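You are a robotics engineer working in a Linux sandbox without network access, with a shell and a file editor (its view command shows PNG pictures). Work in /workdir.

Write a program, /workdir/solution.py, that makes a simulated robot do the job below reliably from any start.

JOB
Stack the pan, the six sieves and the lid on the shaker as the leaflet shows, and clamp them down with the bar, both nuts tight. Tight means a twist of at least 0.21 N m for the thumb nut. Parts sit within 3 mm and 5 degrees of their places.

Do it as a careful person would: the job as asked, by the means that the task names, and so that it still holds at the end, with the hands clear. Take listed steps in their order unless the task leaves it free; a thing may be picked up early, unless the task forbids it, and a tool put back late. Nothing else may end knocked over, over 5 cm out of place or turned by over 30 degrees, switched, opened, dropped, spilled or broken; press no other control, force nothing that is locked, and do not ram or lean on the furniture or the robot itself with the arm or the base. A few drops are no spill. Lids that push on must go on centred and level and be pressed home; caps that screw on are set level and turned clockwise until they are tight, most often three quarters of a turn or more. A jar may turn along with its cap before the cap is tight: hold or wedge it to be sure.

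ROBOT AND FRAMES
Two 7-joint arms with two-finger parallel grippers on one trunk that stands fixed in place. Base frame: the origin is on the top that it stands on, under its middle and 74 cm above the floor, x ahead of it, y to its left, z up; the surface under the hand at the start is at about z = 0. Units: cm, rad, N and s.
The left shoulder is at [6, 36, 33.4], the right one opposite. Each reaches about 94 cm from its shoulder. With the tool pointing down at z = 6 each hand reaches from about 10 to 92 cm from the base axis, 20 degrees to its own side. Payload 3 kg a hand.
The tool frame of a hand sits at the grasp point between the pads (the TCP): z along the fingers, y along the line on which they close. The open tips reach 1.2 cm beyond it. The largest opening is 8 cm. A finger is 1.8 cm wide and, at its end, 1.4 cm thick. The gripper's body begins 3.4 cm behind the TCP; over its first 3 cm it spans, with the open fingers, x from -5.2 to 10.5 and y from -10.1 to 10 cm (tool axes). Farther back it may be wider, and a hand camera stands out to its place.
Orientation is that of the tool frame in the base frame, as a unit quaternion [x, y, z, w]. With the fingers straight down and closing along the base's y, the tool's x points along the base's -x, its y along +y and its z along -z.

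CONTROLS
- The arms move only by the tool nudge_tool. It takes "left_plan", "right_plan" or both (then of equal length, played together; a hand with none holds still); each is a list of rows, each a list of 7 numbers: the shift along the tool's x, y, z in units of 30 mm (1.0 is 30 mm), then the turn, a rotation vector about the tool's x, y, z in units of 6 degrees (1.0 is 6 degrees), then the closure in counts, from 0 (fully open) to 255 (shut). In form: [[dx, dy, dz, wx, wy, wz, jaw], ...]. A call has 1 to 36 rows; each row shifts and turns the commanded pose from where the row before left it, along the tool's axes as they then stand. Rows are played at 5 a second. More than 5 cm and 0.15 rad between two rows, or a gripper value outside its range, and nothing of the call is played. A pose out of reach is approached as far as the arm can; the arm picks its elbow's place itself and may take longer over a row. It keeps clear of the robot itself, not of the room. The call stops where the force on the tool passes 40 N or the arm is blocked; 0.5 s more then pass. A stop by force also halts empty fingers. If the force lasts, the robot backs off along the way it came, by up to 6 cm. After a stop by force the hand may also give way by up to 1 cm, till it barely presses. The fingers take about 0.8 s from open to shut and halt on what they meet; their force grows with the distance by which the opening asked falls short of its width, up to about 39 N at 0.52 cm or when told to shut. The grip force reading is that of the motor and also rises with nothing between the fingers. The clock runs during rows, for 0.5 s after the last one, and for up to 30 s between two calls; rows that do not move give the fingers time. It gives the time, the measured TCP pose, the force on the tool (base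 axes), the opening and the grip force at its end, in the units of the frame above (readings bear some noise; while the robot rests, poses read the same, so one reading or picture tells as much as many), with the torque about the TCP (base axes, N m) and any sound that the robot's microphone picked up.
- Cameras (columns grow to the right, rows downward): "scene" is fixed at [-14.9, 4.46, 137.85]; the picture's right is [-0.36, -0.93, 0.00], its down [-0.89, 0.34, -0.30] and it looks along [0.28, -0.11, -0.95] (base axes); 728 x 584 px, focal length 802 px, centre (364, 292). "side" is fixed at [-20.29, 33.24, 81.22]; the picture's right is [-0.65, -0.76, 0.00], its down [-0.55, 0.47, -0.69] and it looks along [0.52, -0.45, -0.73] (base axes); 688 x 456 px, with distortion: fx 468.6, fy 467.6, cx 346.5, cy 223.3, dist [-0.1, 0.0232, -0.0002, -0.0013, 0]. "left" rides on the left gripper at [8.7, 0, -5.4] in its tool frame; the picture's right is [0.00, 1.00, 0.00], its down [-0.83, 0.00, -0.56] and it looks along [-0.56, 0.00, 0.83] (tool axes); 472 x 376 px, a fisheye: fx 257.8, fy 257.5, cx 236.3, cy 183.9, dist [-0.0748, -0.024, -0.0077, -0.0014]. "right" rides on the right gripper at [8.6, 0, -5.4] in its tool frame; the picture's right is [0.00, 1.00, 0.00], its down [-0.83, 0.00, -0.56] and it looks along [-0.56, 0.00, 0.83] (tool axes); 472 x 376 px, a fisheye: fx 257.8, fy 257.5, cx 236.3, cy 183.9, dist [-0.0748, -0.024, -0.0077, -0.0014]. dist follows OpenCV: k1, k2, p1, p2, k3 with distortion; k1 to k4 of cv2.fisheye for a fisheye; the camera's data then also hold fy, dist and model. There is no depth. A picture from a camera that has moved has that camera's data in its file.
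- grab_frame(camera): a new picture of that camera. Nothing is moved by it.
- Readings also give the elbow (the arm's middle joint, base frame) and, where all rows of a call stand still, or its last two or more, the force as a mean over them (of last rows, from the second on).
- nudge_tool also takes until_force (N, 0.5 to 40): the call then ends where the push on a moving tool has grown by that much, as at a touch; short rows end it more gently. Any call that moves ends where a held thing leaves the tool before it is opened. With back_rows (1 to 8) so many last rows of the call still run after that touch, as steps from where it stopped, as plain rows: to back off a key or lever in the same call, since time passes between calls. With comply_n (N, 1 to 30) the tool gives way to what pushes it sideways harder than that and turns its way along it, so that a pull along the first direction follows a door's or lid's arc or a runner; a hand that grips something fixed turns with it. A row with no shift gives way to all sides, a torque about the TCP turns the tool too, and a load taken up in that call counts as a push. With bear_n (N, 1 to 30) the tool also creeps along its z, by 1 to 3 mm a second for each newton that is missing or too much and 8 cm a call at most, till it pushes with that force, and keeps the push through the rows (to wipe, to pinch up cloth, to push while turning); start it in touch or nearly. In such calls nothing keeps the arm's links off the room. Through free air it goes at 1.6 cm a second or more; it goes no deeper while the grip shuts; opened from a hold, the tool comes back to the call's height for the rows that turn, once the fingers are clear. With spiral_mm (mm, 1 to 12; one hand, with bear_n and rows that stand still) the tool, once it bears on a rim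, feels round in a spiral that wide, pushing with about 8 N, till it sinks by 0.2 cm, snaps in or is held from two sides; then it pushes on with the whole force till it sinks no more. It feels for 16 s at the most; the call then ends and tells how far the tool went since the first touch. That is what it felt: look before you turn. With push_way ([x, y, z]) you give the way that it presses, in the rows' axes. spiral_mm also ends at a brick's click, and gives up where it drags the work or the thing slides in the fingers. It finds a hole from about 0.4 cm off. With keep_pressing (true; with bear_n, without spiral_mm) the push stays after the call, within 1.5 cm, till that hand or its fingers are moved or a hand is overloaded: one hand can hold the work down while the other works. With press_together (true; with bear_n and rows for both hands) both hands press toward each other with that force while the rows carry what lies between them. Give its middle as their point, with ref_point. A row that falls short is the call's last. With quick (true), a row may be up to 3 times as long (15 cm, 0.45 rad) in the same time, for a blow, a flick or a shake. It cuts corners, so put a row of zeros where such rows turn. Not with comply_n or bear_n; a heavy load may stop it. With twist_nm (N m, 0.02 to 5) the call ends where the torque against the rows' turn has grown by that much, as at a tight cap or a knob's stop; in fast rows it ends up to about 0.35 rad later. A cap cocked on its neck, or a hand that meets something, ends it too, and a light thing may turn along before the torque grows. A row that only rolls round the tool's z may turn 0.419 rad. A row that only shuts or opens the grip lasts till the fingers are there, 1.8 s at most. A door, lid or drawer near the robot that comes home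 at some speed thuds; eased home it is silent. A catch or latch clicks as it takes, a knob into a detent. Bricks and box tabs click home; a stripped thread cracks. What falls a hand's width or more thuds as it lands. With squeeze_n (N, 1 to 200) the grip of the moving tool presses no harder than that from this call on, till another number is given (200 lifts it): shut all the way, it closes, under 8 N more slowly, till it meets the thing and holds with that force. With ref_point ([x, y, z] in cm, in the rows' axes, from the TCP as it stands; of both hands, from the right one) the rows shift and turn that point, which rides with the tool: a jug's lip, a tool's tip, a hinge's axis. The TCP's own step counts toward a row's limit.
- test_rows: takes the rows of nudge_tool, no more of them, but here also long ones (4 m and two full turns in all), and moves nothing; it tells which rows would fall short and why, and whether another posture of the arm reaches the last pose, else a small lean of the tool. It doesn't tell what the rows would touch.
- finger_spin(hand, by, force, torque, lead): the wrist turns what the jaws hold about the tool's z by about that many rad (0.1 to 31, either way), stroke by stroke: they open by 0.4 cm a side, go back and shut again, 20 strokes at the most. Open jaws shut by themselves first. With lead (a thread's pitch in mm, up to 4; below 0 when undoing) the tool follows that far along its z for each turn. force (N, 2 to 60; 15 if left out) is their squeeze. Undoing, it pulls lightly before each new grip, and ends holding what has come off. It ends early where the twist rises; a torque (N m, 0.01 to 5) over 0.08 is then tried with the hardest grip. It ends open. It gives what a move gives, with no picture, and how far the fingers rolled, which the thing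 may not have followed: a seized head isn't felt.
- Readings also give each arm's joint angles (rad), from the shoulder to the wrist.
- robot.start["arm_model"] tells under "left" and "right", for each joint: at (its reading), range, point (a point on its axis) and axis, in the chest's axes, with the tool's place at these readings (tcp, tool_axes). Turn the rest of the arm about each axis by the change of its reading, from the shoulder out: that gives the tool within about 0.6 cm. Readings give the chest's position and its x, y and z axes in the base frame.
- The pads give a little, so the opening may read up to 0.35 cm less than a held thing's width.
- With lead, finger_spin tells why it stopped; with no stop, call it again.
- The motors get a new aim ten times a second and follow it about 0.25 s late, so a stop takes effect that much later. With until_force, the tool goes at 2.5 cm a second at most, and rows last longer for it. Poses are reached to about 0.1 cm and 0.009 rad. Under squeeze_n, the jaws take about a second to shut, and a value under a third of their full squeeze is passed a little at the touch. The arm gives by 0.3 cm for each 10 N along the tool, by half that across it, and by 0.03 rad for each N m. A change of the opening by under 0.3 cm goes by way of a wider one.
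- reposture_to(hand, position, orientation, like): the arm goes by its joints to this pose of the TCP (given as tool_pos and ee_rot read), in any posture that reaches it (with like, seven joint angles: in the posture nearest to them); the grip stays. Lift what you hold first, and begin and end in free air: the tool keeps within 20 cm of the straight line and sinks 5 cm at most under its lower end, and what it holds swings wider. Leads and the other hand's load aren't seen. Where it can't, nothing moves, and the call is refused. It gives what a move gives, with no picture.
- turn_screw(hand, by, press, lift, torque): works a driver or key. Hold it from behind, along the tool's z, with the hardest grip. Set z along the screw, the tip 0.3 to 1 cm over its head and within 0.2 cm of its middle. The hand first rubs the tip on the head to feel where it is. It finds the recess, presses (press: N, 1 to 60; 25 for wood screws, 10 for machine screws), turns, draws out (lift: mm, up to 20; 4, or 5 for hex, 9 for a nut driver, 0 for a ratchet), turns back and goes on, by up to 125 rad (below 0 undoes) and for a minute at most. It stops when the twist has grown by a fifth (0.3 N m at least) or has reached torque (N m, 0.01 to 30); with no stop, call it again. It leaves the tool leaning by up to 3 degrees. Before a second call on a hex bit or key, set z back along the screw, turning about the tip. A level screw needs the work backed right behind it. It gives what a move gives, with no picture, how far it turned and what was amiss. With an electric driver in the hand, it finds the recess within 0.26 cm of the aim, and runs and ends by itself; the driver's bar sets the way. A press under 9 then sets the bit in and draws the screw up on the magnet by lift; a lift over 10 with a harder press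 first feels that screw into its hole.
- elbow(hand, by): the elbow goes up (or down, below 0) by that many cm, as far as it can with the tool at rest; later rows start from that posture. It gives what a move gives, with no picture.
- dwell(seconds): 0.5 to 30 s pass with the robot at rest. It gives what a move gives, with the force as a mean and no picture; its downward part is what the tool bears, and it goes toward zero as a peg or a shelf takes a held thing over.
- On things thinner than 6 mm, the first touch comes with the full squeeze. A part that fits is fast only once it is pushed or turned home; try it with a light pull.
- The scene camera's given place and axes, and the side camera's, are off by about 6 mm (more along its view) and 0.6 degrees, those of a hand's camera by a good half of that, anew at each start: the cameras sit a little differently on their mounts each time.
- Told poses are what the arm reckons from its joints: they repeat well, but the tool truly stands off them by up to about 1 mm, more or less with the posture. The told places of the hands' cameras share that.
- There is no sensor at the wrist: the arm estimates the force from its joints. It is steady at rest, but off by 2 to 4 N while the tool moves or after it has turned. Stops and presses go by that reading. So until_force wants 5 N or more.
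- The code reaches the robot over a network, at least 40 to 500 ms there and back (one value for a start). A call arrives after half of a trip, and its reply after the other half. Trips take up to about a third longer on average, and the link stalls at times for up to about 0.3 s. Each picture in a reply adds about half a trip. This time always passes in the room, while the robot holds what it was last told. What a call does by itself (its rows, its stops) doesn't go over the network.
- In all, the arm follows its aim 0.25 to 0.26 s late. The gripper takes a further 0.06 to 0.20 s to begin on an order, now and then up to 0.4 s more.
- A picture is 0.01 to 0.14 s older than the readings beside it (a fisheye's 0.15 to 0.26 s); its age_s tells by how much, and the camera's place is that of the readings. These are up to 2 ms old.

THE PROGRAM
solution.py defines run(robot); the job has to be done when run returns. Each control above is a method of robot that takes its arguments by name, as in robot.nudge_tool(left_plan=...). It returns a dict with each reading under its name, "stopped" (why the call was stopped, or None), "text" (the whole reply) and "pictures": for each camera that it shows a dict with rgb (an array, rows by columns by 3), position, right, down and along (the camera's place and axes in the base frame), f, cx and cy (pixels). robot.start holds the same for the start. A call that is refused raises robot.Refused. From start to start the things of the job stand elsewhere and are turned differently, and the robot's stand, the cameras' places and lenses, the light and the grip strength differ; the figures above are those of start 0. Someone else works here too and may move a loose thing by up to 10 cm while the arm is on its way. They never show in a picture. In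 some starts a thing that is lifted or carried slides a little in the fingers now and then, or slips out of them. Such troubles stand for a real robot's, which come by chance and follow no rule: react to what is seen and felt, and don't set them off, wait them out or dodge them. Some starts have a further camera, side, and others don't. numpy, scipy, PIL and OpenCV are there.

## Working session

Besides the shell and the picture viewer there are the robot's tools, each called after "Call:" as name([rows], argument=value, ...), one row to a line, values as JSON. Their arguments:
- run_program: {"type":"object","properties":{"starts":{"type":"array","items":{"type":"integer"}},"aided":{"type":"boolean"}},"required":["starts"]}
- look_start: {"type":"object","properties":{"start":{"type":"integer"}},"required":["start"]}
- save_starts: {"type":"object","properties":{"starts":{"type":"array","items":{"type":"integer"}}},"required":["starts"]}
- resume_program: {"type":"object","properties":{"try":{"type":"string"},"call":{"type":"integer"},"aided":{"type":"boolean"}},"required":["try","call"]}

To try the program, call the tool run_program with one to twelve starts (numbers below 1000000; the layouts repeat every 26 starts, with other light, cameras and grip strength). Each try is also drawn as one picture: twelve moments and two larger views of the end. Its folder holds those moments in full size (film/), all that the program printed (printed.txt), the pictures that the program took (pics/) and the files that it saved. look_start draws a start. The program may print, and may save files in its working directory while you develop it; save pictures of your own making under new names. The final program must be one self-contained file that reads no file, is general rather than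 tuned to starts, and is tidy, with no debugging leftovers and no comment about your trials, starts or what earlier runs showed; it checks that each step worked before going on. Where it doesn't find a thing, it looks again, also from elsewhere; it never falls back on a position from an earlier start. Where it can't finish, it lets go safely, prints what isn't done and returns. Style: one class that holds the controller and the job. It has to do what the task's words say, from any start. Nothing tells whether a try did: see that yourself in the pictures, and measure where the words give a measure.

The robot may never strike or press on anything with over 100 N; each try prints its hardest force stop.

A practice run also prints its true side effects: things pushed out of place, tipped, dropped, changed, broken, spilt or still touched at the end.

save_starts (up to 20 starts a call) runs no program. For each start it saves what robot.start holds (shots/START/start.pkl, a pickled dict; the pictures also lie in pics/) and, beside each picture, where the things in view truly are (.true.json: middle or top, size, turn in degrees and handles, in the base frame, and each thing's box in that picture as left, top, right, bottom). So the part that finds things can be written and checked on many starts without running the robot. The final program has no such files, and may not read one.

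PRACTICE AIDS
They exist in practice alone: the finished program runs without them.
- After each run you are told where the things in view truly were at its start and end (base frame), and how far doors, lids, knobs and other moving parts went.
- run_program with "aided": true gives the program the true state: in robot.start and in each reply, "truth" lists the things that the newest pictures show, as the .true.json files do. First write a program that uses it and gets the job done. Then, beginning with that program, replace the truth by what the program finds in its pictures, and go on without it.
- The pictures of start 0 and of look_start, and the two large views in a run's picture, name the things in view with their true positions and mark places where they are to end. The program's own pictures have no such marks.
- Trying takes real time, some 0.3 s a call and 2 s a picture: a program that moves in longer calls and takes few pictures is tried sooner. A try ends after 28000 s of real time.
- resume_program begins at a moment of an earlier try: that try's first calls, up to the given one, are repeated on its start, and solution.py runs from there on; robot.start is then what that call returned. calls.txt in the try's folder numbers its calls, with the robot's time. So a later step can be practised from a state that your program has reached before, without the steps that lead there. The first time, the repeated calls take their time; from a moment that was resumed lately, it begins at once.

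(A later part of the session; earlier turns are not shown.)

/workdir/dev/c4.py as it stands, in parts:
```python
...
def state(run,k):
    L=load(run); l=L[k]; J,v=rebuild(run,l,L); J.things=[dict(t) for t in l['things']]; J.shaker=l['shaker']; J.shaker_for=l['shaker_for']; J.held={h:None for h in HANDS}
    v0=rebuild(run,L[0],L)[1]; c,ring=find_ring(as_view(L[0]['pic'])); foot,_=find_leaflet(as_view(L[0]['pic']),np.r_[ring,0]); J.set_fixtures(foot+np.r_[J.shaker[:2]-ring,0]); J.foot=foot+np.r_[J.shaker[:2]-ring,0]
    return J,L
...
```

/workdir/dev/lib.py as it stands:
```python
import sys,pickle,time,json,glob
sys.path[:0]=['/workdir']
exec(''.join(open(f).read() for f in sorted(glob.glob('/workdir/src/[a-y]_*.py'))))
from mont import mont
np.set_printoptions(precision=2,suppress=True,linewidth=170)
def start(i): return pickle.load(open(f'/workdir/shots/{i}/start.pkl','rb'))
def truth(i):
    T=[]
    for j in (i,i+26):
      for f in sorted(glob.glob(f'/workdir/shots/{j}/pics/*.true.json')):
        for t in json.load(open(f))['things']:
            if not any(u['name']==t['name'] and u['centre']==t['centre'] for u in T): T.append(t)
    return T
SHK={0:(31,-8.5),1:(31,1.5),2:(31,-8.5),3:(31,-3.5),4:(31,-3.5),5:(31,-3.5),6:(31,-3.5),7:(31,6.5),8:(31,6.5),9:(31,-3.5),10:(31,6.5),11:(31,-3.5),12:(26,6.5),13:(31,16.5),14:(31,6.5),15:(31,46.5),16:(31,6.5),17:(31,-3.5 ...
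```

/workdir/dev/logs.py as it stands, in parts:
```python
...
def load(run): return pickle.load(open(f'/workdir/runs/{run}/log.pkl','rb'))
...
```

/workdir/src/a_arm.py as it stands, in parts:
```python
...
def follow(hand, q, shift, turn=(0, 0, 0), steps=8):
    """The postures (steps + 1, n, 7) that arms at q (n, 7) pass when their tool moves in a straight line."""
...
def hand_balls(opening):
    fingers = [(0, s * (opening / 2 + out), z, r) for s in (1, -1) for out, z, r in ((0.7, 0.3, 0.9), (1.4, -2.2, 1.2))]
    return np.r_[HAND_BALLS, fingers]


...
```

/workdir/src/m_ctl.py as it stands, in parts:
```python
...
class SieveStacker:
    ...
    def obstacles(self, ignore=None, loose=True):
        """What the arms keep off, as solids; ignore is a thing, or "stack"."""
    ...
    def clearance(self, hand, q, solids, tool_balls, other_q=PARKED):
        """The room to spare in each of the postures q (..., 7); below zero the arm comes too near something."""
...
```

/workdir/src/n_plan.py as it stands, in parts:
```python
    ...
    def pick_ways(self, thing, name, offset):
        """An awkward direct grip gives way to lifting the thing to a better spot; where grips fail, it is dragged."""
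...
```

```bash
cd /workdir/runs; p(){ awk -v a=$2 -v b=$3 '$1+0>=a&&$1+0<=b{on=1} $1+0>b{on=0} on' $1/moves.txt | cut -c1-${4:-170}; echo ------; }; p 046_start84 286 334; p 046_start80 36 42; p 046_start80 258 282
```

```text
286 nudge l [36.91, -32.12, 15.55] w 2.93 F [-0.4, 0.1, -0.8] t498 dt1.3  
TAKE nut True
287 repos l [36.06, -16.9, 28.16] w 2.93 F [0.0, 0.0, -1.0] t501 dt2.5 dq0.02  
288 repos l [30.99, 2.61, 30.97] w 2.93 F [2.3, -0.9, 0.6] t503 dt1.8 dq0.02  
REACH seat ('left', array([30.96,  2.65, 24.47]), 'lean', None, None, array([0.  , 0.  , 6.53]), np.float64(1.6)) cpu 0.1
289 nudge l [30.99, 2.6, 30.96] w 2.93 F [2.0, -0.4, 0.7] t503 dt0.7  
290 PIC 59 left seat
LOAD match 0.49 slid [0. 0. 0.] [0. 0. 0.] 
AIM nut [30.89  2.65 22.9 ] [0. 0. 0.]
291 nudge l [30.99, 2.59, 26.24] w 2.93 F [-0.1, -0.8, -0.2] t505 dt1.2  
292 nudge l [30.98, 2.6, 26.25] w 2.93 F [-0.1, -0.8, 0.1] t505 dt0.7  
293 nudge l [31.05, 2.62, 25.41] w 2.93 F [1.1, 0.2, 0.9] t508 dt2.4 stopped in row 9 (left hand): the force on the tool changed by as much as was asked; the c 
294 nudge l [30.86, 2.6, 26.04] w 2.93 F [-0.1, 1.3, -0.6] t508 dt0.8  
295 nudge l [31.08, 2.61, 26.02] w 2.93 F [0.1, 1.8, -0.5] t509 dt0.7  
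296 nudge l [31.1, 2.66, 25.34] w 2.93 F [1.3, -0.8, 0.0] t511 dt2.2 stopped in row 8 (left hand): the force on the tool changed by as much as was asked; the c 
297 nudge l [31.11, 2.62, 26.04] w 2.93 F [-0.4, -2.3, -0.2] t512 dt0.7  
298 nudge l [30.71, 2.65, 25.99] w 2.93 F [0.5, -1.6, 0.6] t513 dt0.8  
299 nudge l [30.7, 2.61, 25.51] w 2.93 F [0.5, -0.7, 1.6] t514 dt1.6 stopped in row 5 (left hand): the force on the tool changed by as much as was asked; the c 
300 nudge l [30.78, 2.69, 26.1] w 2.93 F [-0.9, -0.5, -2.4] t515 dt0.8  
301 nudge l [30.95, 2.9, 26.09] w 2.93 F [-1.3, -2.5, -1.6] t516 dt0.7  
302 nudge l [30.97, 2.88, 25.5] w 2.93 F [1.2, 1.9, 2.0] t518 dt1.8 stopped in row 6 (left hand): the force on the tool changed by as much as was asked; the c 
303 nudge l [30.98, 2.88, 26.12] w 2.93 F [1.5, 2.8, -0.3] t518 dt0.7  
304 nudge l [30.96, 2.42, 26.15] w 2.93 F [1.0, 2.5, 1.2] t519 dt0.8  
305 nudge l [30.93, 2.43, 25.52] w 2.93 F [-0.8, 0.0, 0.7] t521 dt1.8 stopped in row 6 (left hand): the force on the tool changed by as much as was asked; the c 
306 nudge l [31.01, 2.45, 26.12] w 2.93 F [-0.2, -0.6, -1.2] t522 dt0.7  
307 nudge l [31.22, 2.91, 26.12] w 2.93 F [-0.5, -0.2, -0.7] t523 dt0.8  
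308 nudge l [31.27, 2.94, 25.51] w 2.93 F [-0.3, 0.2, 1.0] t525 dt2.0 stopped in row 8 (left hand): the force on the tool changed by as much as was asked; the c 
309 nudge l [31.26, 2.9, 26.11] w 2.93 F [0.8, 0.8, -0.5] t525 dt0.8  
310 nudge l [30.64, 2.94, 26.08] w 2.93 F [0.9, -0.2, -0.4] t526 dt0.8  
311 nudge l [30.65, 2.94, 25.51] w 2.93 F [-0.1, 1.2, 1.9] t528 dt1.7 stopped in row 6 (left hand): the force on the tool changed by as much as was asked; the c 
312 nudge l [30.75, 2.94, 26.15] w 2.93 F [0.2, -0.5, 0.0] t529 dt0.9  
313 nudge l [30.73, 2.27, 26.1] w 2.93 F [-0.3, 0.7, -0.1] t530 dt0.8  
314 nudge l [30.7, 2.34, 25.5] w 2.93 F [0.8, 0.1, 0.4] t531 dt1.8 stopped in row 6 (left hand): the force on the tool changed by as much as was asked; the c 
315 nudge l [30.68, 2.37, 26.11] w 2.93 F [0.1, -0.8, -0.2] t532 dt0.7  
316 nudge l [31.27, 2.44, 26.12] w 2.93 F [-0.7, -0.8, -0.6] t533 dt0.7  
317 nudge l [31.26, 2.43, 25.5] w 2.93 F [1.0, 0.7, 1.7] t535 dt2.2 stopped in row 8 (left hand): the force on the tool changed by as much as was asked; the c 
318 nudge l [31.2, 2.29, 26.11] w 2.93 F [0.6, 0.5, -0.6] t536 dt0.7  
319 nudge l [30.95, 2.57, 26.07] w 2.93 F [2.1, 0.7, 0.3] t536 dt0.8  
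320 nudge l [30.91, 2.62, 25.52] w 2.93 F [-0.8, -0.8, 0.7] t539 dt2.1 stopped in row 8 (left hand): the force on the tool changed by as much as was asked; the c 
TOUCH False [-0.05 -0.03  1.05]
!! FELT 320 10 False [-0.05 -0.03  1.05]
321 finge l [31.0, 2.71, 25.08] w 4.6 F [-3.0, 1.2, -2.2] t606 dt66.9  ['fingers rolled: 20.001', 'strokes: 7']
322 nudge l [30.99, 2.71, 25.08] w 4.18 F [-3.0, 1.4, -2.2] t607 dt1.3  
323 nudge l [31.01, 2.74, 25.08] w 4.18 F [-3.6, 0.3, -2.8] t611 dt4.1  
324 nudge l [30.98, 2.78, 25.08] w 4.18 F [-0.7, -2.2, -0.1] t615 dt4.4  
325 finge l [30.97, 2.71, 24.67] w 4.44 F [-1.6, 2.0, -0.9] t681 dt66.0  ['fingers rolled: 20.001', 'strokes: 7']
326 nudge l [30.97, 2.71, 24.66] w 4.16 F [-1.6, 1.8, -1.1] t683 dt1.3  
327 nudge l [30.99, 2.72, 24.7] w 4.16 F [-3.3, 1.4, -2.6] t687 dt4.2  
328 nudge l [30.98, 2.76, 24.73] w 4.16 F [-1.6, -0.9, 0.0] t691 dt4.4  
329 finge l [30.97, 2.7, 24.65] w 4.47 F [-0.3, 0.5, -0.7] t715 dt24.2 the twist at the wrist rose to the torque asked for ['fingers rolled: 2.443', 'strokes: 4', 'stoppe
330 nudge l [30.97, 2.7, 24.65] w 4.18 F [-0.1, 0.7, -0.3] t717 dt1.3  
331 nudge l [30.97, 2.71, 24.61] w 4.18 F [0.4, -0.5, 0.1] t718 dt1.1  
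332 nudge l [30.96, 2.72, 24.68] w 4.18 F [-1.3, -1.3, -0.4] t719 dt1.2  
333 nudge l [30.97, 2.7, 23.7] w 4.18 F [-0.7, -0.8, 0.8] t720 dt0.8  
334 nudge l [30.97, 2.7, 23.71] w 2.9 F [-0.2, -2.1, 0.8] t721 dt1.1  
------
36 PIC 12 right calibrate_hand
37 nudge r [30.95, -8.55, 31.0] w 6.99 F [-2.5, -1.6, 0.7] t73 dt2.6  
   note + ['lid[ 18.6 -23.8]', '?[15.9  5. ]', '?[21.1 22.2]', '?[ 22.1 -40.6]', '?[32.1 14.8]', '?[13.8 -7. ]', '?[ 27.8 -28.5]', '?[35.1 33.1]', 'tin[ 65.  -53.5]', 'nu
   note + [] - []
   note + [] - []
   note + [] - []
   note + [] - []
   note + ['lid[ 22.  -43.6]'] - []
   note + [] - []
   note + [] - []
   note + [] - []
   note + [] - []
   note + [] - []
   note + [] - []
   note + [] - []
SHAKER None {'left': array([31.09, -8.54,  0.  ]), 'right': array([30.95, -8.47, -0.  ])} {'left': array([ 0.09, -0.04, -0.72, -0.  ,  0.  ,  0.  ]), 'right': array([ 0.0
FIND pan pan[ 22.1 -40.3] {None: np.float64(0.0), 'pan': np.float64(0.7893316347017925)} 0
REACH fetch None cpu 1.0
!! NOREACH fetch 37
38 repos r [37.97, -27.99, 55.28] w 6.99 F [-0.7, 0.5, 1.1] t105 dt32.3 dq0.03  
39 repos r [19.73, -35.99, 73.33] w 6.99 F [0.3, -0.2, -0.6] t107 dt2.2 dq0.00  
40 repos l [45.15, 6.57, 38.71] w 6.99 F [-0.2, 1.2, -0.2] t110 dt2.4 dq0.04  
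41 repos l [32.72, -34.13, 18.02] w 6.99 F [-4.9, 2.9, -3.4] t113 dt3.2 dq0.02  
REACH look_at ('left', array([ 32.77, -34.16,  18.  ]), 'lean', None, None, array([0., 0., 0.]), np.float64(4.1)) cpu 0.3
42 PIC 13 left look_at
   note + [] - ['lid[ 21.9 -44.8]']
FIND pan pan[ 21.9 -40.9] {None: np.float64(0.0), 'pan': np.float64(0.8981949548152497)} 2
------
258 nudge l [41.65, 3.51, 29.33] w 3.17 F [-0.1, -0.4, -1.2] t527 dt2.0  
TAKE bar True
259 repos l [31.11, -8.57, 31.01] w 3.17 F [-4.7, 0.9, -3.1] t530 dt2.7 dq0.05  
REACH seat ('left', array([31.09, -8.58, 22.37]), 'lean', None, None, array([0.  , 0.  , 8.63]), np.float64(1.1)) cpu 0.0
260 nudge l [31.12, -8.56, 29.37] w 3.17 F [-4.1, 2.5, -3.9] t531 dt1.1  
261 PIC 50 left seat
LOAD match 0.7 slid [0. 0. 0.] [0. 0. 0.] 
AIM bar [31.09 -8.54 20.95] [0. 0. 0.]
262 nudge l [31.15, -8.6, 26.04] w 3.17 F [-5.1, 3.0, -3.7] t533 dt1.8  
263 nudge l [31.11, -8.58, 26.06] w 3.17 F [-4.6, 3.2, -3.7] t534 dt1.1  
264 nudge l [31.11, -8.66, 23.78] w 3.17 F [-0.7, -4.5, -0.9] t538 dt4.4 stopped in row 18 (left hand): the force on the tool changed by as much as was asked; the  
265 nudge l [31.07, -8.65, 24.33] w 3.17 F [-0.8, -10.7, -4.3] t540 dt1.1  
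266 nudge l [31.14, -8.65, 24.38] w 3.17 F [-2.2, -9.6, -2.9] t541 dt1.1  
267 nudge l [31.12, -8.64, 23.84] w 3.17 F [-0.9, -3.4, -1.5] t543 dt2.2 stopped in row 7 (left hand): the force on the tool changed by as much as was asked; the c 
268 nudge l [31.13, -8.66, 24.22] w 3.17 F [-7.8, -9.2, -6.4] t544 dt1.2  
269 nudge l [31.09, -8.66, 24.42] w 3.17 F [2.1, -10.6, -3.2] t545 dt1.0  
270 nudge l [31.06, -8.68, 23.58] w 3.17 F [1.4, -8.9, -2.2] t548 dt2.7 stopped in row 9 (left hand): the force on the tool changed by as much as was asked; the c 
271 nudge l [30.92, -8.65, 24.36] w 3.19 F [4.5, -14.8, -8.7] t549 dt1.1  
272 nudge l [30.93, -8.64, 24.38] w 3.17 F [-2.1, -18.1, -6.4] t550 dt1.0  
273 nudge l [31.02, -8.66, 24.24] w 3.17 F [1.1, -2.5, -1.3] t552 dt2.1 stopped in row 6 (left hand): the force on the tool changed by as much as was asked; the c 
274 nudge l [31.03, -8.63, 24.79] w 3.17 F [0.7, -9.6, -2.9] t553 dt1.0  
275 nudge l [30.93, -8.64, 24.89] w 3.17 F [3.0, -4.3, -1.6] t554 dt1.1  
276 nudge l [30.94, -8.66, 22.41] w 3.17 F [-1.2, -0.4, 3.5] t559 dt5.0 stopped in row 21 (left hand): the force on the tool changed by as much as was asked; the  
TOUCH False [-0.15 -0.08  0.04]
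!! FELT 276 5 False [-0.15 -0.08  0.04]
277 nudge l [30.85, -8.58, 22.4] w 4.39 F [-2.1, 0.2, 2.2] t560 dt1.2  
278 nudge l [30.89, -8.59, 29.35] w 4.39 F [-0.7, 1.2, 1.9] t562 dt1.9  
279 nudge l [30.96, -8.52, 29.35] w 4.39 F [-0.9, 1.2, 1.8] t563 dt1.0  
280 PIC 51 left inspect_seat
INSPECT bar 0.36 (array([-0.11, -0.07, -0.07]), 'tilt', np.float64(0.4), 'match', 0.69) 
281 nudge l [31.05, -8.55, 31.03] w 4.39 F [0.6, 1.2, 2.4] t565 dt1.7  
FIND nut nut[ 47.8 -17.3] {} 0
282 repos l [33.26, 7.25, 41.87] w 4.39 F [0.7, -0.3, 1.8] t568 dt2.7 dq0.02  
------
```

```bash
cd /workdir/runs; p(){ awk -v a=$2 -v b=$3 '$1+0>=a&&$1+0<=b{on=1} $1+0>b{on=0} on' $1/moves.txt | cut -c1-${4:-170}; echo ------; }; p 046_start92 265 296; p 046_start82 226 244;  grep -h -E "^INSPECT" 046*/moves.txt | awk '$3>0.7' | cut -c1-150
```

```text
265 nudge r [40.49, -5.61, 30.15] w 5.8 F [-1.3, -0.6, -2.2] t547 dt2.1  
TAKE red True
266 repos r [30.94, 6.57, 31.01] w 5.78 F [-1.5, -0.7, -1.5] t549 dt2.5 dq0.03  
REACH seat ('right', array([30.89,  6.57, 19.84]), 'lean', None, None, array([ 0.  ,  0.  , 11.16]), np.float64(1.4)) cpu 0.1
267 nudge r [30.89, 6.59, 26.84] w 5.78 F [-1.6, -0.3, -0.8] t550 dt1.1  
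268 PIC 54 right seat
LOAD match 0.15 slid [0. 0. 0.] [0. 0. 0.] 
AIM red [30.85  6.55 17.7 ] [-0.01  0.01  0.  ]
269 nudge r [30.88, 6.56, 21.16] w 5.78 F [-2.2, 0.4, -0.3] t552 dt1.7  
270 nudge r [30.86, 6.56, 21.14] w 5.78 F [-1.9, 0.2, -0.6] t553 dt0.9  
271 nudge r [30.9, 6.64, 20.4] w 5.78 F [-0.5, -0.6, 1.5] t556 dt2.5 stopped in row 9 (right hand): the force on the tool changed by as much as was asked; the  
272 nudge r [30.9, 6.47, 20.98] w 5.78 F [0.2, -0.2, -0.9] t557 dt1.0  
273 nudge r [31.03, 6.54, 20.94] w 5.78 F [-1.1, -1.0, -0.4] t558 dt1.0  
274 nudge r [31.06, 6.57, 20.42] w 5.78 F [1.4, 0.9, 0.5] t560 dt2.3 stopped in row 8 (right hand): the force on the tool changed by as much as was asked; the  
275 nudge r [31.03, 6.54, 21.01] w 5.78 F [0.5, 1.1, -2.8] t561 dt1.1  
276 nudge r [30.69, 6.52, 21.07] w 5.78 F [2.6, 1.1, -1.9] t562 dt0.9  
277 nudge r [30.71, 6.56, 20.89] w 5.78 F [-1.8, -1.8, 1.4] t564 dt1.7 stopped in row 4 (right hand): the force on the tool changed by as much as was asked; the  
278 nudge r [30.7, 6.52, 21.47] w 5.78 F [-1.2, -0.7, -0.1] t564 dt0.9  
279 nudge r [30.84, 6.55, 21.51] w 5.78 F [-2.7, -1.5, -0.1] t566 dt1.0  
280 nudge r [30.88, 6.58, 20.42] w 5.78 F [1.2, 0.6, 1.7] t568 dt2.7 stopped in row 10 (right hand): the force on the tool changed by as much as was asked; the 
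TOUCH False [ 0.   -0.    0.58]
!! FELT 280 4 False [ 0.   -0.    0.58]
281 nudge r [30.88, 6.58, 20.41] w 7.08 F [1.4, 0.6, 1.2] t569 dt1.1  
282 nudge r [30.82, 6.52, 26.84] w 7.08 F [0.6, 1.0, 0.3] t571 dt1.8  
283 nudge r [30.82, 6.54, 26.82] w 7.08 F [0.9, 0.6, 0.1] t572 dt0.9  
284 PIC 55 right inspect_seat
INSPECT red 0.44 (array([-0.15,  0.01, -0.07]), 'tilt', np.float64(0.4), 'match', 0.82) 
285 nudge r [30.82, 6.53, 30.98] w 7.08 F [0.3, 0.7, -0.3] t574 dt1.6  
FIND lid lid[ 31.2 -12.9] {} 0
286 repos r [31.27, -12.99, 30.81] w 7.08 F [2.2, 0.7, 0.7] t576 dt2.2 dq0.01  
REACH fetch ('right', array([ 31.24, -12.92,   2.8 ]), 'lean', 0, True, array([ 0.,  0., 28.]), np.float64(1.9)) cpu 0.3
287 PIC 56 right take
   note + [] - []
288 nudge r [31.22, -12.99, 9.88] w 4.48 F [2.6, 0.0, 2.4] t580 dt4.0  
289 PIC 57 right examine
   note + [] - []
EXAMINE True lid[ 31.2 -13. ] [ 31.18 -12.95   0.  ] 
290 nudge r [31.2, -12.94, 6.29] w 4.48 F [1.5, -0.3, 1.8] t584 dt3.9  
291 nudge r [31.19, -12.96, 2.77] w 4.48 F [0.3, 0.7, 0.7] t586 dt2.4  
292 nudge r [31.19, -12.97, 2.79] w 1.71 F [0.1, 0.8, 0.6] t587 dt1.3  
293 nudge r [31.14, -12.93, 9.77] w 1.71 F [0.7, -0.2, -2.0] t589 dt1.6  
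294 nudge r [31.19, -12.97, 30.81] w 1.71 F [0.9, 0.4, -1.2] t591 dt1.9  
TAKE lid True
295 repos r [30.79, 6.57, 30.96] w 1.71 F [-0.6, 0.4, -1.1] t593 dt2.1 dq0.04  
REACH seat ('right', array([30.86,  6.53, 22.39]), 'lean', None, None, array([0.  , 0.  , 8.61]), np.float64(0.9)) cpu 0.1
296 nudge r [30.8, 6.52, 29.36] w 1.71 F [-1.0, 2.2, -0.6] t594 dt0.9  
------
226 nudge l [49.21, 29.32, 29.52] w 3.18 F [-0.3, 0.3, -2.4] t391 dt1.9  
TAKE bar True
227 repos l [31.02, -3.61, 30.98] w 3.18 F [-0.8, 1.3, -0.4] t394 dt2.6 dq0.01  
REACH seat ('left', array([30.98, -3.59, 22.34]), 'lean', None, None, array([0.  , 0.  , 8.66]), np.float64(0.9)) cpu 0.1
228 nudge l [31.08, -3.56, 29.4] w 3.18 F [-0.5, 0.1, 0.3] t394 dt0.8  
229 PIC 47 left seat
LOAD match 0.47 slid [0. 0. 0.] [0. 0. 0.] 
AIM bar [30.98 -3.55 20.95] [0. 0. 0.]
230 nudge l [31.09, -3.58, 26.11] w 3.18 F [-1.7, 0.6, 0.9] t395 dt1.0  
231 nudge l [30.99, -3.49, 26.06] w 3.18 F [-1.5, 1.0, 0.6] t396 dt0.8  
232 nudge l [31.0, -3.55, 25.43] w 3.18 F [-0.6, 0.1, 0.3] t398 dt2.0 stopped in row 7 (left hand): the force on the tool changed by as much as was asked; the c 
233 nudge l [31.01, -3.53, 26.07] w 3.18 F [-1.7, 0.6, -1.3] t399 dt0.8  
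234 nudge l [31.21, -3.65, 26.0] w 3.18 F [-0.8, 0.7, -1.9] t400 dt0.8  
235 nudge l [31.17, -3.63, 22.89] w 3.18 F [0.9, -1.5, -2.6] t405 dt5.1 stopped in row 23 (left hand): the force on the tool changed by as much as was asked; the  
TOUCH True [ 0.19 -0.04  0.55]
!! FELT 235 2 True [ 0.19 -0.04  0.55]
236 nudge l [31.26, -3.63, 22.89] w 4.38 F [1.3, -2.0, -0.3] t406 dt1.0  
237 nudge l [31.22, -3.58, 29.39] w 4.38 F [1.5, -1.2, -0.8] t407 dt1.5  
238 nudge l [31.02, -3.6, 29.36] w 4.38 F [1.6, -0.8, -0.2] t408 dt0.8  
239 PIC 48 left inspect_seat
INSPECT bar 0.3 (array([0.09, 0.04, 0.04]), 'tilt', np.float64(0.3), 'match', 0.74) 
240 nudge l [30.98, -3.56, 30.98] w 4.38 F [1.9, 0.2, -0.2] t409 dt0.9  
FIND nut nut[ 52.5 -29.8] {} 0
241 repos l [19.71, 36.07, 73.32] w 4.38 F [2.8, -2.2, -1.8] t412 dt2.9 dq0.01  
242 repos r [52.48, -29.77, 29.59] w 3.01 F [0.8, -1.0, -0.5] t414 dt2.6 dq0.04  
REACH fetch ('right', array([ 52.46, -29.79,   1.6 ]), 'lean', 0, True, array([ 0.,  0., 28.]), np.float64(3.9)) cpu 0.3
243 PIC 49 right take
   note + [] - []
244 nudge r [52.66, -29.87, 8.63] w 4.21 F [-0.8, -0.5, 0.9] t418 dt3.7  
------
INSPECT nut 1.14 (array([-0.21, -0.34,  0.04]), 'tilt', np.float64(1.5), 'match', 0.38) 
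INSPECT nut 1.29 (array([-0.45, -0.02, -0.12]), 'tilt', np.float64(1.0), 'match', 0.48) 
INSPECT nut 1.21 (array([-0.42,  0.08, -0.04]), 'tilt', np.float64(0.4), 'match', 0.4) 
INSPECT nut 1.02 (array([-0.36, -0.  , -0.  ]), 'tilt', np.float64(0.6), 'match', 0.43) 
INSPECT nut 1.47 (array([-0.51, -0.  , -0.1 ]), 'tilt', np.float64(1.1), 'match', 0.49) 
INSPECT nut 1.11 (array([-0.38,  0.09, -0.01]), 'tilt', np.float64(0.7), 'match', 0.4) 
INSPECT nut 1.24 (array([-0.26, -0.35, -0.04]), 'tilt', np.float64(0.8), 'match', 0.58) 
INSPECT nut 1.06 (array([-0.14,  0.34, -0.18]), 'tilt', np.float64(2.1), 'match', 0.66) 
INSPECT pan 0.72 (array([ 0.15,  0.2 , -0.08]), 'tilt', np.float64(2.2), 'match', 0.5) 
INSPECT nut 1.04 (array([-0.36, -0.04, -0.01]), 'tilt', np.float64(1.0), 'match', 0.45) 
INSPECT nut 1.53 (array([-0.29,  0.45, -0.1 ]), 'tilt', np.float64(0.9), 'match', 0.52) 
INSPECT nut 1.01 (array([-0.34, -0.1 , -0.06]), 'tilt', np.float64(0.8), 'match', 0.48) 
INSPECT nut 1.25 (array([-0.27,  0.34, -0.01]), 'tilt', np.float64(0.1), 'match', 0.57) 
INSPECT nut 1.13 (array([ 0.25, -0.31, -0.01]), 'tilt', np.float64(0.5), 'match', 0.5) 
INSPECT nut 1.41 (array([ 0.24, -0.43,  0.03]), 'tilt', np.float64(1.4), 'match', 0.48) 
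INSPECT nut 1.25 (array([-0.27, -0.35, -0.01]), 'tilt', np.float64(0.9), 'match', 0.54) 
INSPECT nut 1.03 (array([-0.34, -0.11, -0.07]), 'tilt', np.float64(0.9), 'match', 0.43) 
INSPECT nut 1.1 (array([-0.23, -0.31, -0.01]), 'tilt', np.float64(1.1), 'match', 0.58) 
INSPECT nut 1.17 (array([ 0.24,  0.33, -0.05]), 'tilt', np.float64(0.1), 'match', 0.58) 
INSPECT nut 2.58 (array([-0.9 , -0.03,  0.23]), 'tilt', np.float64(0.6), 'match', 0.44) 
INSPECT nut 1.4 (array([-0.31, -0.38,  0.03]), 'tilt', np.float64(1.1), 'match', 0.47) 
INSPECT nut 1.74 (array([-0.42, -0.44, -0.02]), 'tilt', np.float64(1.1), 'match', 0.5) 
INSPECT nut 1.21 (array([-0.27, -0.33, -0.02]), 'tilt', np.float64(2.2), 'match', 0.42) 
```

```bash
cd /workdir/dev; cat > d21.py <<'E'
from d20 import *
J,l=state('046_start85',22)[:2]
t=[t for t in J.things if t['name']=='purple'][0]
for k in range(7):
    w=next(J.pick_ways(t,'purple',0)); h=w['hand']; S=J.obstacles(t)
    P=follow(h,w['top'][None],-w['back'],-w['turn'])
    print(h,round(w['cost'],1),np.degrees([w['load']['lean'],w['spin']]),w['back'],w['top'],J.clearance(h,P,S,hand_balls(7.7)).min().round(2))
    J.failed.append((h,w['top']))
E
python d21.py; grep -h -o "dq[0-9.]*" ../runs/046*/moves.txt | sed 's/dq//' | sort -n | awk '{a[NR]=$1} END{print NR,a[int(NR*.5)],a[int(NR*.9)],a[int(NR*.99)],a[NR]}'; grep -h -B4 "NOTAKE" ../runs/046*/moves.txt | grep -v -E "^--|TAKE|note \+ \[\] - \[\]" | cut -c1-150 | head -70
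```

```text
right 3.3 [-15. 330.] [ 8.66 -5.   14.  ] [1.35 0.08 0.06 2.49 0.49 0.53 1.51] 0.14
right 3.9 [ 15. 150.] [ 8.66 -5.   14.  ] [ 1.28  0.08  0.13  2.49  0.48  0.52 -1.63] 0.09
right 4.4 [ 15. 130.] [ 6.43 -7.66 14.  ] [-0.19  0.49  1.48  2.62 -0.7   0.41 -0.39] -0.56
right 4.6 [-15. 300.] [ 5.   -8.66 14.  ] [-0.23  0.42  1.54  2.68 -0.73  0.34 -3.28] -0.33
right 4.6 [-15. 300.] [ 5.   -8.66 14.  ] [-0.23  0.42  1.54  2.68 -0.73  0.34 -3.28] -0.33
right 4.6 [-15. 300.] [ 5.   -8.66 14.  ] [-0.23  0.42  1.54  2.68 -0.73  0.34 -3.28] -0.33
right 4.6 [-15. 300.] [ 5.   -8.66 14.  ] [-0.23  0.42  1.54  2.68 -0.73  0.34 -3.28] -0.33
921 0.02 0.06 0.17 0.46
72 nudge l [17.6, -12.67, 9.1] w 2.37 F [0.2, 1.0, -1.2] t162 dt2.2 stopped in row 4 (left hand): the held thing left the tool; the commanded pose is 
!! DROP 72 nudge [17.6, -12.67, 9.1]
73 nudge l [17.45, -12.74, 30.16] w 0.0 F [-0.2, 1.1, -1.1] t164 dt2.1  
120 nudge r [20.15, 15.72, 2.05] w 7.65 F [-1.0, -2.2, 2.3] t277 dt1.7  
121 nudge r [20.23, 15.68, 9.08] w 7.65 F [0.5, -1.5, -0.4] t278 dt1.5  
122 nudge r [20.24, 14.97, 30.15] w 7.65 F [0.3, 0.1, -2.2] t280 dt2.1  
REACH fetch ('right', array([20.16, 15.72,  2.1 ]), 'lean', 0, True, array([ 0.,  0., 28.]), np.float64(2.9)) cpu 0.4
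125 PIC 29 right take
   note + ['?[19.5 24.7]'] - ['blue[20.2 15.7]']
EXAMINE True yellow[ 45.3 -12.7] [ 45.27 -12.74   0.  ] 
178 nudge r [54.02, -17.99, 16.12] w 7.71 F [-0.5, 5.9, -1.2] t383 dt4.1  
291 nudge l [40.97, -23.42, 29.61] w 0.0 F [1.9, -0.1, -1.6] t773 dt2.7 stopped in row 7 (left hand): the held thing left the tool; the commanded pose
!! DROP 291 nudge [40.97, -23.42, 29.61]
!! SOUND 291 ['head pan, tilt: [-0.061, 1.148]', 'heard: thud']
EXAMINE True green[ 44.5 -11.5] [ 44.55 -11.54   0.  ] 
121 nudge r [53.14, -9.38, 11.11] w 7.72 F [-2.4, -5.0, 1.2] t276 dt4.5  
232 nudge r [42.58, -39.0, 9.77] w 0.0 F [1.6, -0.3, 0.2] t503 dt2.4 stopped in row 4 (right hand): the held thing left the tool; the commanded pose i
!! DROP 232 nudge [42.58, -39.0, 9.77]
233 nudge r [42.56, -38.93, 30.75] w 0.0 F [0.7, -0.2, 1.1] t505 dt2.3  
REACH fetch ('right', array([46.59,  6.3 ,  2.5 ]), 'lean', -30, False, array([ 0.,  0., 28.]), np.float64(7.2)) cpu 0.6
265 PIC 56 right take
345 nudge l [40.17, 1.53, 8.93] w 2.89 F [-0.3, -1.3, -0.6] t899 dt1.7  
346 nudge l [40.22, 1.54, 26.67] w 0.0 F [0.0, -0.1, -0.8] t901 dt2.2 stopped in row 6 (left hand): the held thing left the tool; the commanded pose i
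!! DROP 346 nudge [40.22, 1.54, 26.67]
EXAMINE True pan[ 44.8 -11.3] [ 44.83 -11.26   0.  ] 
65 nudge r [53.61, -9.23, 11.91] w 7.7 F [-0.7, 1.4, -0.7] t144 dt3.2  
EXAMINE True purple[ 3.9 16.8] [ 3.88 16.85  0.  ] 
95 nudge r [12.38, 11.55, 16.06] w 7.7 F [-0.7, -0.1, -2.0] t190 dt3.6  
REACH fetch ('right', array([ 3.88, 16.85,  2.1 ]), 'lean', -15, False, array([ 8.66, -5.  , 14.  ]), np.float64(2.8)) cpu 1.2
97 PIC 22 right take
REACH fetch ('right', array([ 3.88, 16.85,  2.1 ]), 'lean', -15, False, array([ 8.66, -5.  , 14.  ]), np.float64(2.8)) cpu 1.3
99 PIC 23 right take
REACH fetch ('right', array([ 3.88, 16.85,  2.1 ]), 'lean', -15, False, array([ 8.66, -5.  , 14.  ]), np.float64(2.8)) cpu 1.3
101 PIC 24 right take
REACH fetch ('right', array([ 3.88, 16.85,  2.1 ]), 'lean', -15, False, array([ 8.66, -5.  , 14.  ]), np.float64(2.8)) cpu 1.4
103 PIC 25 right take
REACH fetch ('right', array([ 3.88, 16.85,  2.1 ]), 'lean', -15, False, array([ 8.66, -5.  , 14.  ]), np.float64(2.8)) cpu 1.4
105 PIC 26 right take
EXAMINE True pan[ 25.5 -31.5] [ 25.48 -31.51   0.  ] 
46 nudge l [28.39, -21.58, 16.87] w 7.7 F [1.4, -5.5, 1.9] t127 dt4.5  
   note + [] - ['bar[34.9 27.3]']
EXAMINE False bar[34.9 27.3] [34.9  27.29  1.37] 
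235 nudge l [42.69, 20.9, 16.88] w 4.42 F [0.0, 1.8, -3.2] t501 dt4.8  
90 nudge r [26.0, 31.44, 7.73] w 0.0 F [0.6, -0.5, 0.1] t198 dt2.2 stopped in row 4 (right hand): the held thing left the tool; the commanded pose is 
!! DROP 90 nudge [26.0, 31.44, 7.73]
91 nudge r [28.97, 26.4, 16.1] w 0.0 F [-0.7, -0.1, 0.2] t199 dt1.3  
REACH fetch ('right', array([24.95, 33.19,  2.1 ]), 'lean', 0, True, array([8.69, 2.33, 9.  ]), np.float64(5.0)) cpu 0.5
104 PIC 27 right take
   note + [] - ['blue[25.  33.2]']
REACH fetch ('right', array([24.9 , 33.28,  2.1 ]), 'lean', 0, True, array([8.69, 2.33, 9.  ]), np.float64(5.0)) cpu 0.5
115 PIC 32 right take
   note + [] - ['blue[24.9 33.3]']
131 nudge r [27.67, 30.28, 7.77] w 4.8 F [-2.0, 2.0, 0.4] t313 dt1.6  
132 nudge r [27.92, 30.21, 8.09] w 0.0 F [-1.5, 0.1, 0.9] t314 dt1.0 stopped in row 2 (right hand): the held thing left the tool; the commanded pose i
!! DROP 132 nudge [27.92, 30.21, 8.09]
231 nudge r [33.21, 17.33, 9.09] w 0.0 F [0.7, 0.4, 0.2] t516 dt2.1 stopped in row 4 (right hand): the held thing left the tool; the commanded pose is
!! DROP 231 nudge [33.21, 17.33, 9.09]
232 nudge r [33.22, 17.27, 30.1] w 0.0 F [0.3, 0.2, -0.2] t518 dt2.1  
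240 nudge r [40.31, -5.48, 9.14] w 0.0 F [-1.3, 0.2, -0.8] t475 dt2.1 stopped in row 4 (right hand): the held thing left the tool; the commanded pose 
!! DROP 240 nudge [40.31, -5.48, 9.14]
241 nudge r [40.6, -5.44, 30.11] w 0.0 F [-0.5, -0.2, -2.3] t477 dt2.0  
285 nudge l [50.0, 27.01, 29.49] w 0.0 F [-1.2, -0.8, -1.8] t602 dt2.6 stopped in row 6 (left hand): the held thing left the tool; the commanded pose 
!! DROP 285 nudge [50.0, 27.01, 29.49]
!! SOUND 285 ['head pan, tilt: [-0.014, 1.129]', 'heard: thud']
```

```bash
cd /workdir/runs; p(){ awk -v a=$2 -v b=$3 '$1+0>=a&&$1+0<=b{on=1} $1+0>b{on=0} on' $1/moves.txt | cut -c1-${4:-170}; echo ------; }; p 046_start87 84 134; cd ../dev; cat > d22.py <<'E'
from logs import *
L=load('046_start87'); ims=[cv2.resize(L[k]['pic']['rgb'][:,:,::-1],None,fx=1.3,fy=1.3) for k in (21,22,27,32)]
cv2.imwrite('/workdir/v/a.png',np.vstack([np.hstack(ims[:2]),np.hstack(ims[2:])]))
E
python d22.py
```

```text
84 PIC 21 right take
   note + [] - []
85 nudge r [26.1, 31.59, 7.83] w 7.68 F [0.5, 2.0, -1.0] t188 dt3.8  
86 PIC 22 right examine
   note + [] - []
EXAMINE True blue[23.9 35. ] [23.93 34.99  0.  ] 
87 nudge r [24.98, 33.23, 4.95] w 7.68 F [0.1, 1.4, -1.1] t191 dt3.2  
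88 nudge r [23.97, 34.93, 2.09] w 7.68 F [0.4, -0.1, 0.3] t194 dt2.4  
89 nudge r [23.96, 34.99, 2.09] w 5.88 F [0.5, -1.3, -0.7] t196 dt1.8  
90 nudge r [26.0, 31.44, 7.73] w 0.0 F [0.6, -0.5, 0.1] t198 dt2.2 stopped in row 4 (right hand): the held thing left the tool; the commanded pose is now the 
!! DROP 90 nudge [26.0, 31.44, 7.73]
91 nudge r [28.97, 26.4, 16.1] w 0.0 F [-0.7, -0.1, 0.2] t199 dt1.3  
TAKE blue False
!! NOTAKE blue
92 repos r [50.74, -6.89, 50.24] w 0.0 F [0.1, 0.4, -0.2] t201 dt2.2 dq0.04  
93 repos r [19.69, -36.05, 73.33] w 0.0 F [0.8, 0.6, 0.0] t203 dt2.2 dq0.01  
94 PIC 23 scene overviews
   note + ['?[25.2 33. ]'] - []
95 repos r [47.79, -8.33, 51.41] w 0.0 F [-0.4, -0.9, 0.2] t210 dt6.5 dq0.01  
96 repos r [24.74, 23.91, 18.08] w 0.0 F [0.9, -0.1, -0.2] t212 dt2.2 dq0.01  
REACH look_at ('right', array([24.75, 23.94, 18.  ]), 'lean', None, None, array([0., 0., 0.]), np.float64(3.9)) cpu 0.1
97 PIC 24 right look_at
   note + [] - []
98 repos r [31.91, 28.08, 18.04] w 0.0 F [-1.1, -1.3, 0.9] t219 dt6.5 dq0.02  
REACH look_at ('right', array([31.95, 28.1 , 18.  ]), 'lean', None, None, array([0., 0., 0.]), np.float64(3.3)) cpu 0.1
99 PIC 25 right look_at
   note + [] - []
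100 repos r [28.51, 38.71, 25.94] w 0.0 F [-0.1, -0.6, 1.1] t225 dt6.0 dq0.01  
REACH look_at ('right', array([28.47, 38.69, 26.  ]), 'lean', None, None, array([0., 0., 0.]), np.float64(4.3)) cpu 0.1
101 PIC 26 right look_at
   note + [] - []
!! FALLEN ok sieve [25.  33.2  1.3] tilt 1 0.66 pic 27
FIND blue blue[25.  33.2] {None: np.float64(0.0), 'blue': np.float64(0.8962113898645421)} 0
102 repos r [43.63, 35.5, 21.06] w 0.0 F [-1.1, 0.1, 0.0] t242 dt17.7 dq0.04  
103 repos r [33.55, 35.53, 11.07] w 0.0 F [-1.8, -0.5, 0.4] t244 dt1.4 dq0.01  
REACH fetch ('right', array([24.95, 33.19,  2.1 ]), 'lean', 0, True, array([8.69, 2.33, 9.  ]), np.float64(5.0)) cpu 0.5
104 PIC 27 right take
   note + [] - ['blue[25.  33.2]']
TAKE blue False
!! NOTAKE blue
105 repos r [56.44, -7.57, 53.96] w 0.0 F [-0.5, -0.4, 1.3] t249 dt5.3 dq0.01  
106 repos r [19.63, -35.98, 73.31] w 0.0 F [0.2, 0.8, -1.2] t251 dt2.4 dq0.01  
107 PIC 28 scene searches
   note + ['?[25.2 32.9]'] - []
108 PIC 29 left searches
   note + [] - []
109 PIC 30 right searches
   note + [] - []
110 repos r [50.85, -6.82, 53.94] w 0.0 F [-0.8, -0.5, -1.0] t263 dt11.7 dq0.06  
111 repos r [32.02, 28.98, 13.09] w 0.0 F [0.7, -1.1, 0.3] t265 dt2.3 dq0.02  
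REACH look_at ('right', array([32.03, 29.02, 13.  ]), 'lean', None, None, array([0., 0., 0.]), np.float64(3.2)) cpu 0.3
112 PIC 31 right look_at
   note + [] - []
FIND blue blue[24.9 33.3] {None: 0.0, 'blue': 0.8333333333333334} 0
113 repos r [43.59, 35.5, 21.06] w 0.0 F [-0.1, -0.8, 1.6] t272 dt6.3 dq0.03  
114 repos r [33.64, 35.61, 11.04] w 0.0 F [-2.5, -0.7, 1.6] t274 dt2.1 dq0.01  
REACH fetch ('right', array([24.9 , 33.28,  2.1 ]), 'lean', 0, True, array([8.69, 2.33, 9.  ]), np.float64(5.0)) cpu 0.5
115 PIC 32 right take
   note + [] - ['blue[24.9 33.3]']
TAKE blue False
!! NOTAKE blue
116 repos r [56.52, -7.46, 53.95] w 0.0 F [-0.6, 1.3, 1.1] t278 dt4.6 dq0.01  
117 repos r [19.69, -36.03, 73.32] w 0.0 F [1.1, -0.6, -0.1] t281 dt2.4 dq0.02  
118 PIC 33 scene searches
   note + ['?[25.2 32.9]'] - []
119 PIC 34 left searches
   note + [] - []
120 PIC 35 right searches
   note + [] - []
121 repos r [50.81, -6.39, 53.84] w 0.0 F [0.7, 0.2, 1.1] t292 dt11.0 dq0.04  
122 repos r [32.08, 29.0, 12.99] w 0.0 F [-1.1, -0.9, 0.2] t294 dt2.2 dq0.03  
REACH look_at ('right', array([32.03, 29.01, 13.  ]), 'lean', None, None, array([0., 0., 0.]), np.float64(3.2)) cpu 0.3
123 PIC 36 right look_at
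   note + [] - []
FIND blue blue[24.9 33.3] {None: 0.0, 'blue': 0.8333333333333334} 0
124 repos r [31.9, 26.21, 16.16] w 0.0 F [0.0, -0.5, 0.2] t300 dt5.6 dq0.02  
REACH fetch ('right', array([24.85, 33.3 ,  2.1 ]), 'lean', 0, True, array([ 7.07, -7.07, 14.  ]), np.float64(4.3)) cpu 0.2
125 PIC 37 right take
   note + [] - []
126 nudge r [27.81, 30.42, 7.87] w 7.72 F [-1.0, -0.6, 1.2] t304 dt4.2  
127 PIC 38 right examine
   note + [] - []
EXAMINE True blue[24.9 33.2] [24.87 33.23  0.  ] 
128 nudge r [26.29, 31.79, 4.99] w 7.72 F [-1.0, -1.5, 0.4] t307 dt3.4  
129 nudge r [24.83, 33.19, 2.11] w 7.72 F [-0.1, 1.2, 0.2] t309 dt2.2  
130 nudge r [24.84, 33.18, 2.12] w 5.8 F [-0.5, 0.9, 0.1] t311 dt1.8  
131 nudge r [27.67, 30.28, 7.77] w 4.8 F [-2.0, 2.0, 0.4] t313 dt1.6  
132 nudge r [27.92, 30.21, 8.09] w 0.0 F [-1.5, 0.1, 0.9] t314 dt1.0 stopped in row 2 (right hand): the held thing left the tool; the commanded pose is now the 
!! DROP 132 nudge [27.92, 30.21, 8.09]
TAKE blue False
!! NOTAKE blue
133 repos r [53.99, -7.01, 47.93] w 0.0 F [-0.9, 1.3, 0.8] t316 dt2.6 dq0.02  
134 repos r [19.65, -35.99, 73.31] w 0.0 F [0.3, 1.1, -0.6] t319 dt2.6 dq0.02  
------
```

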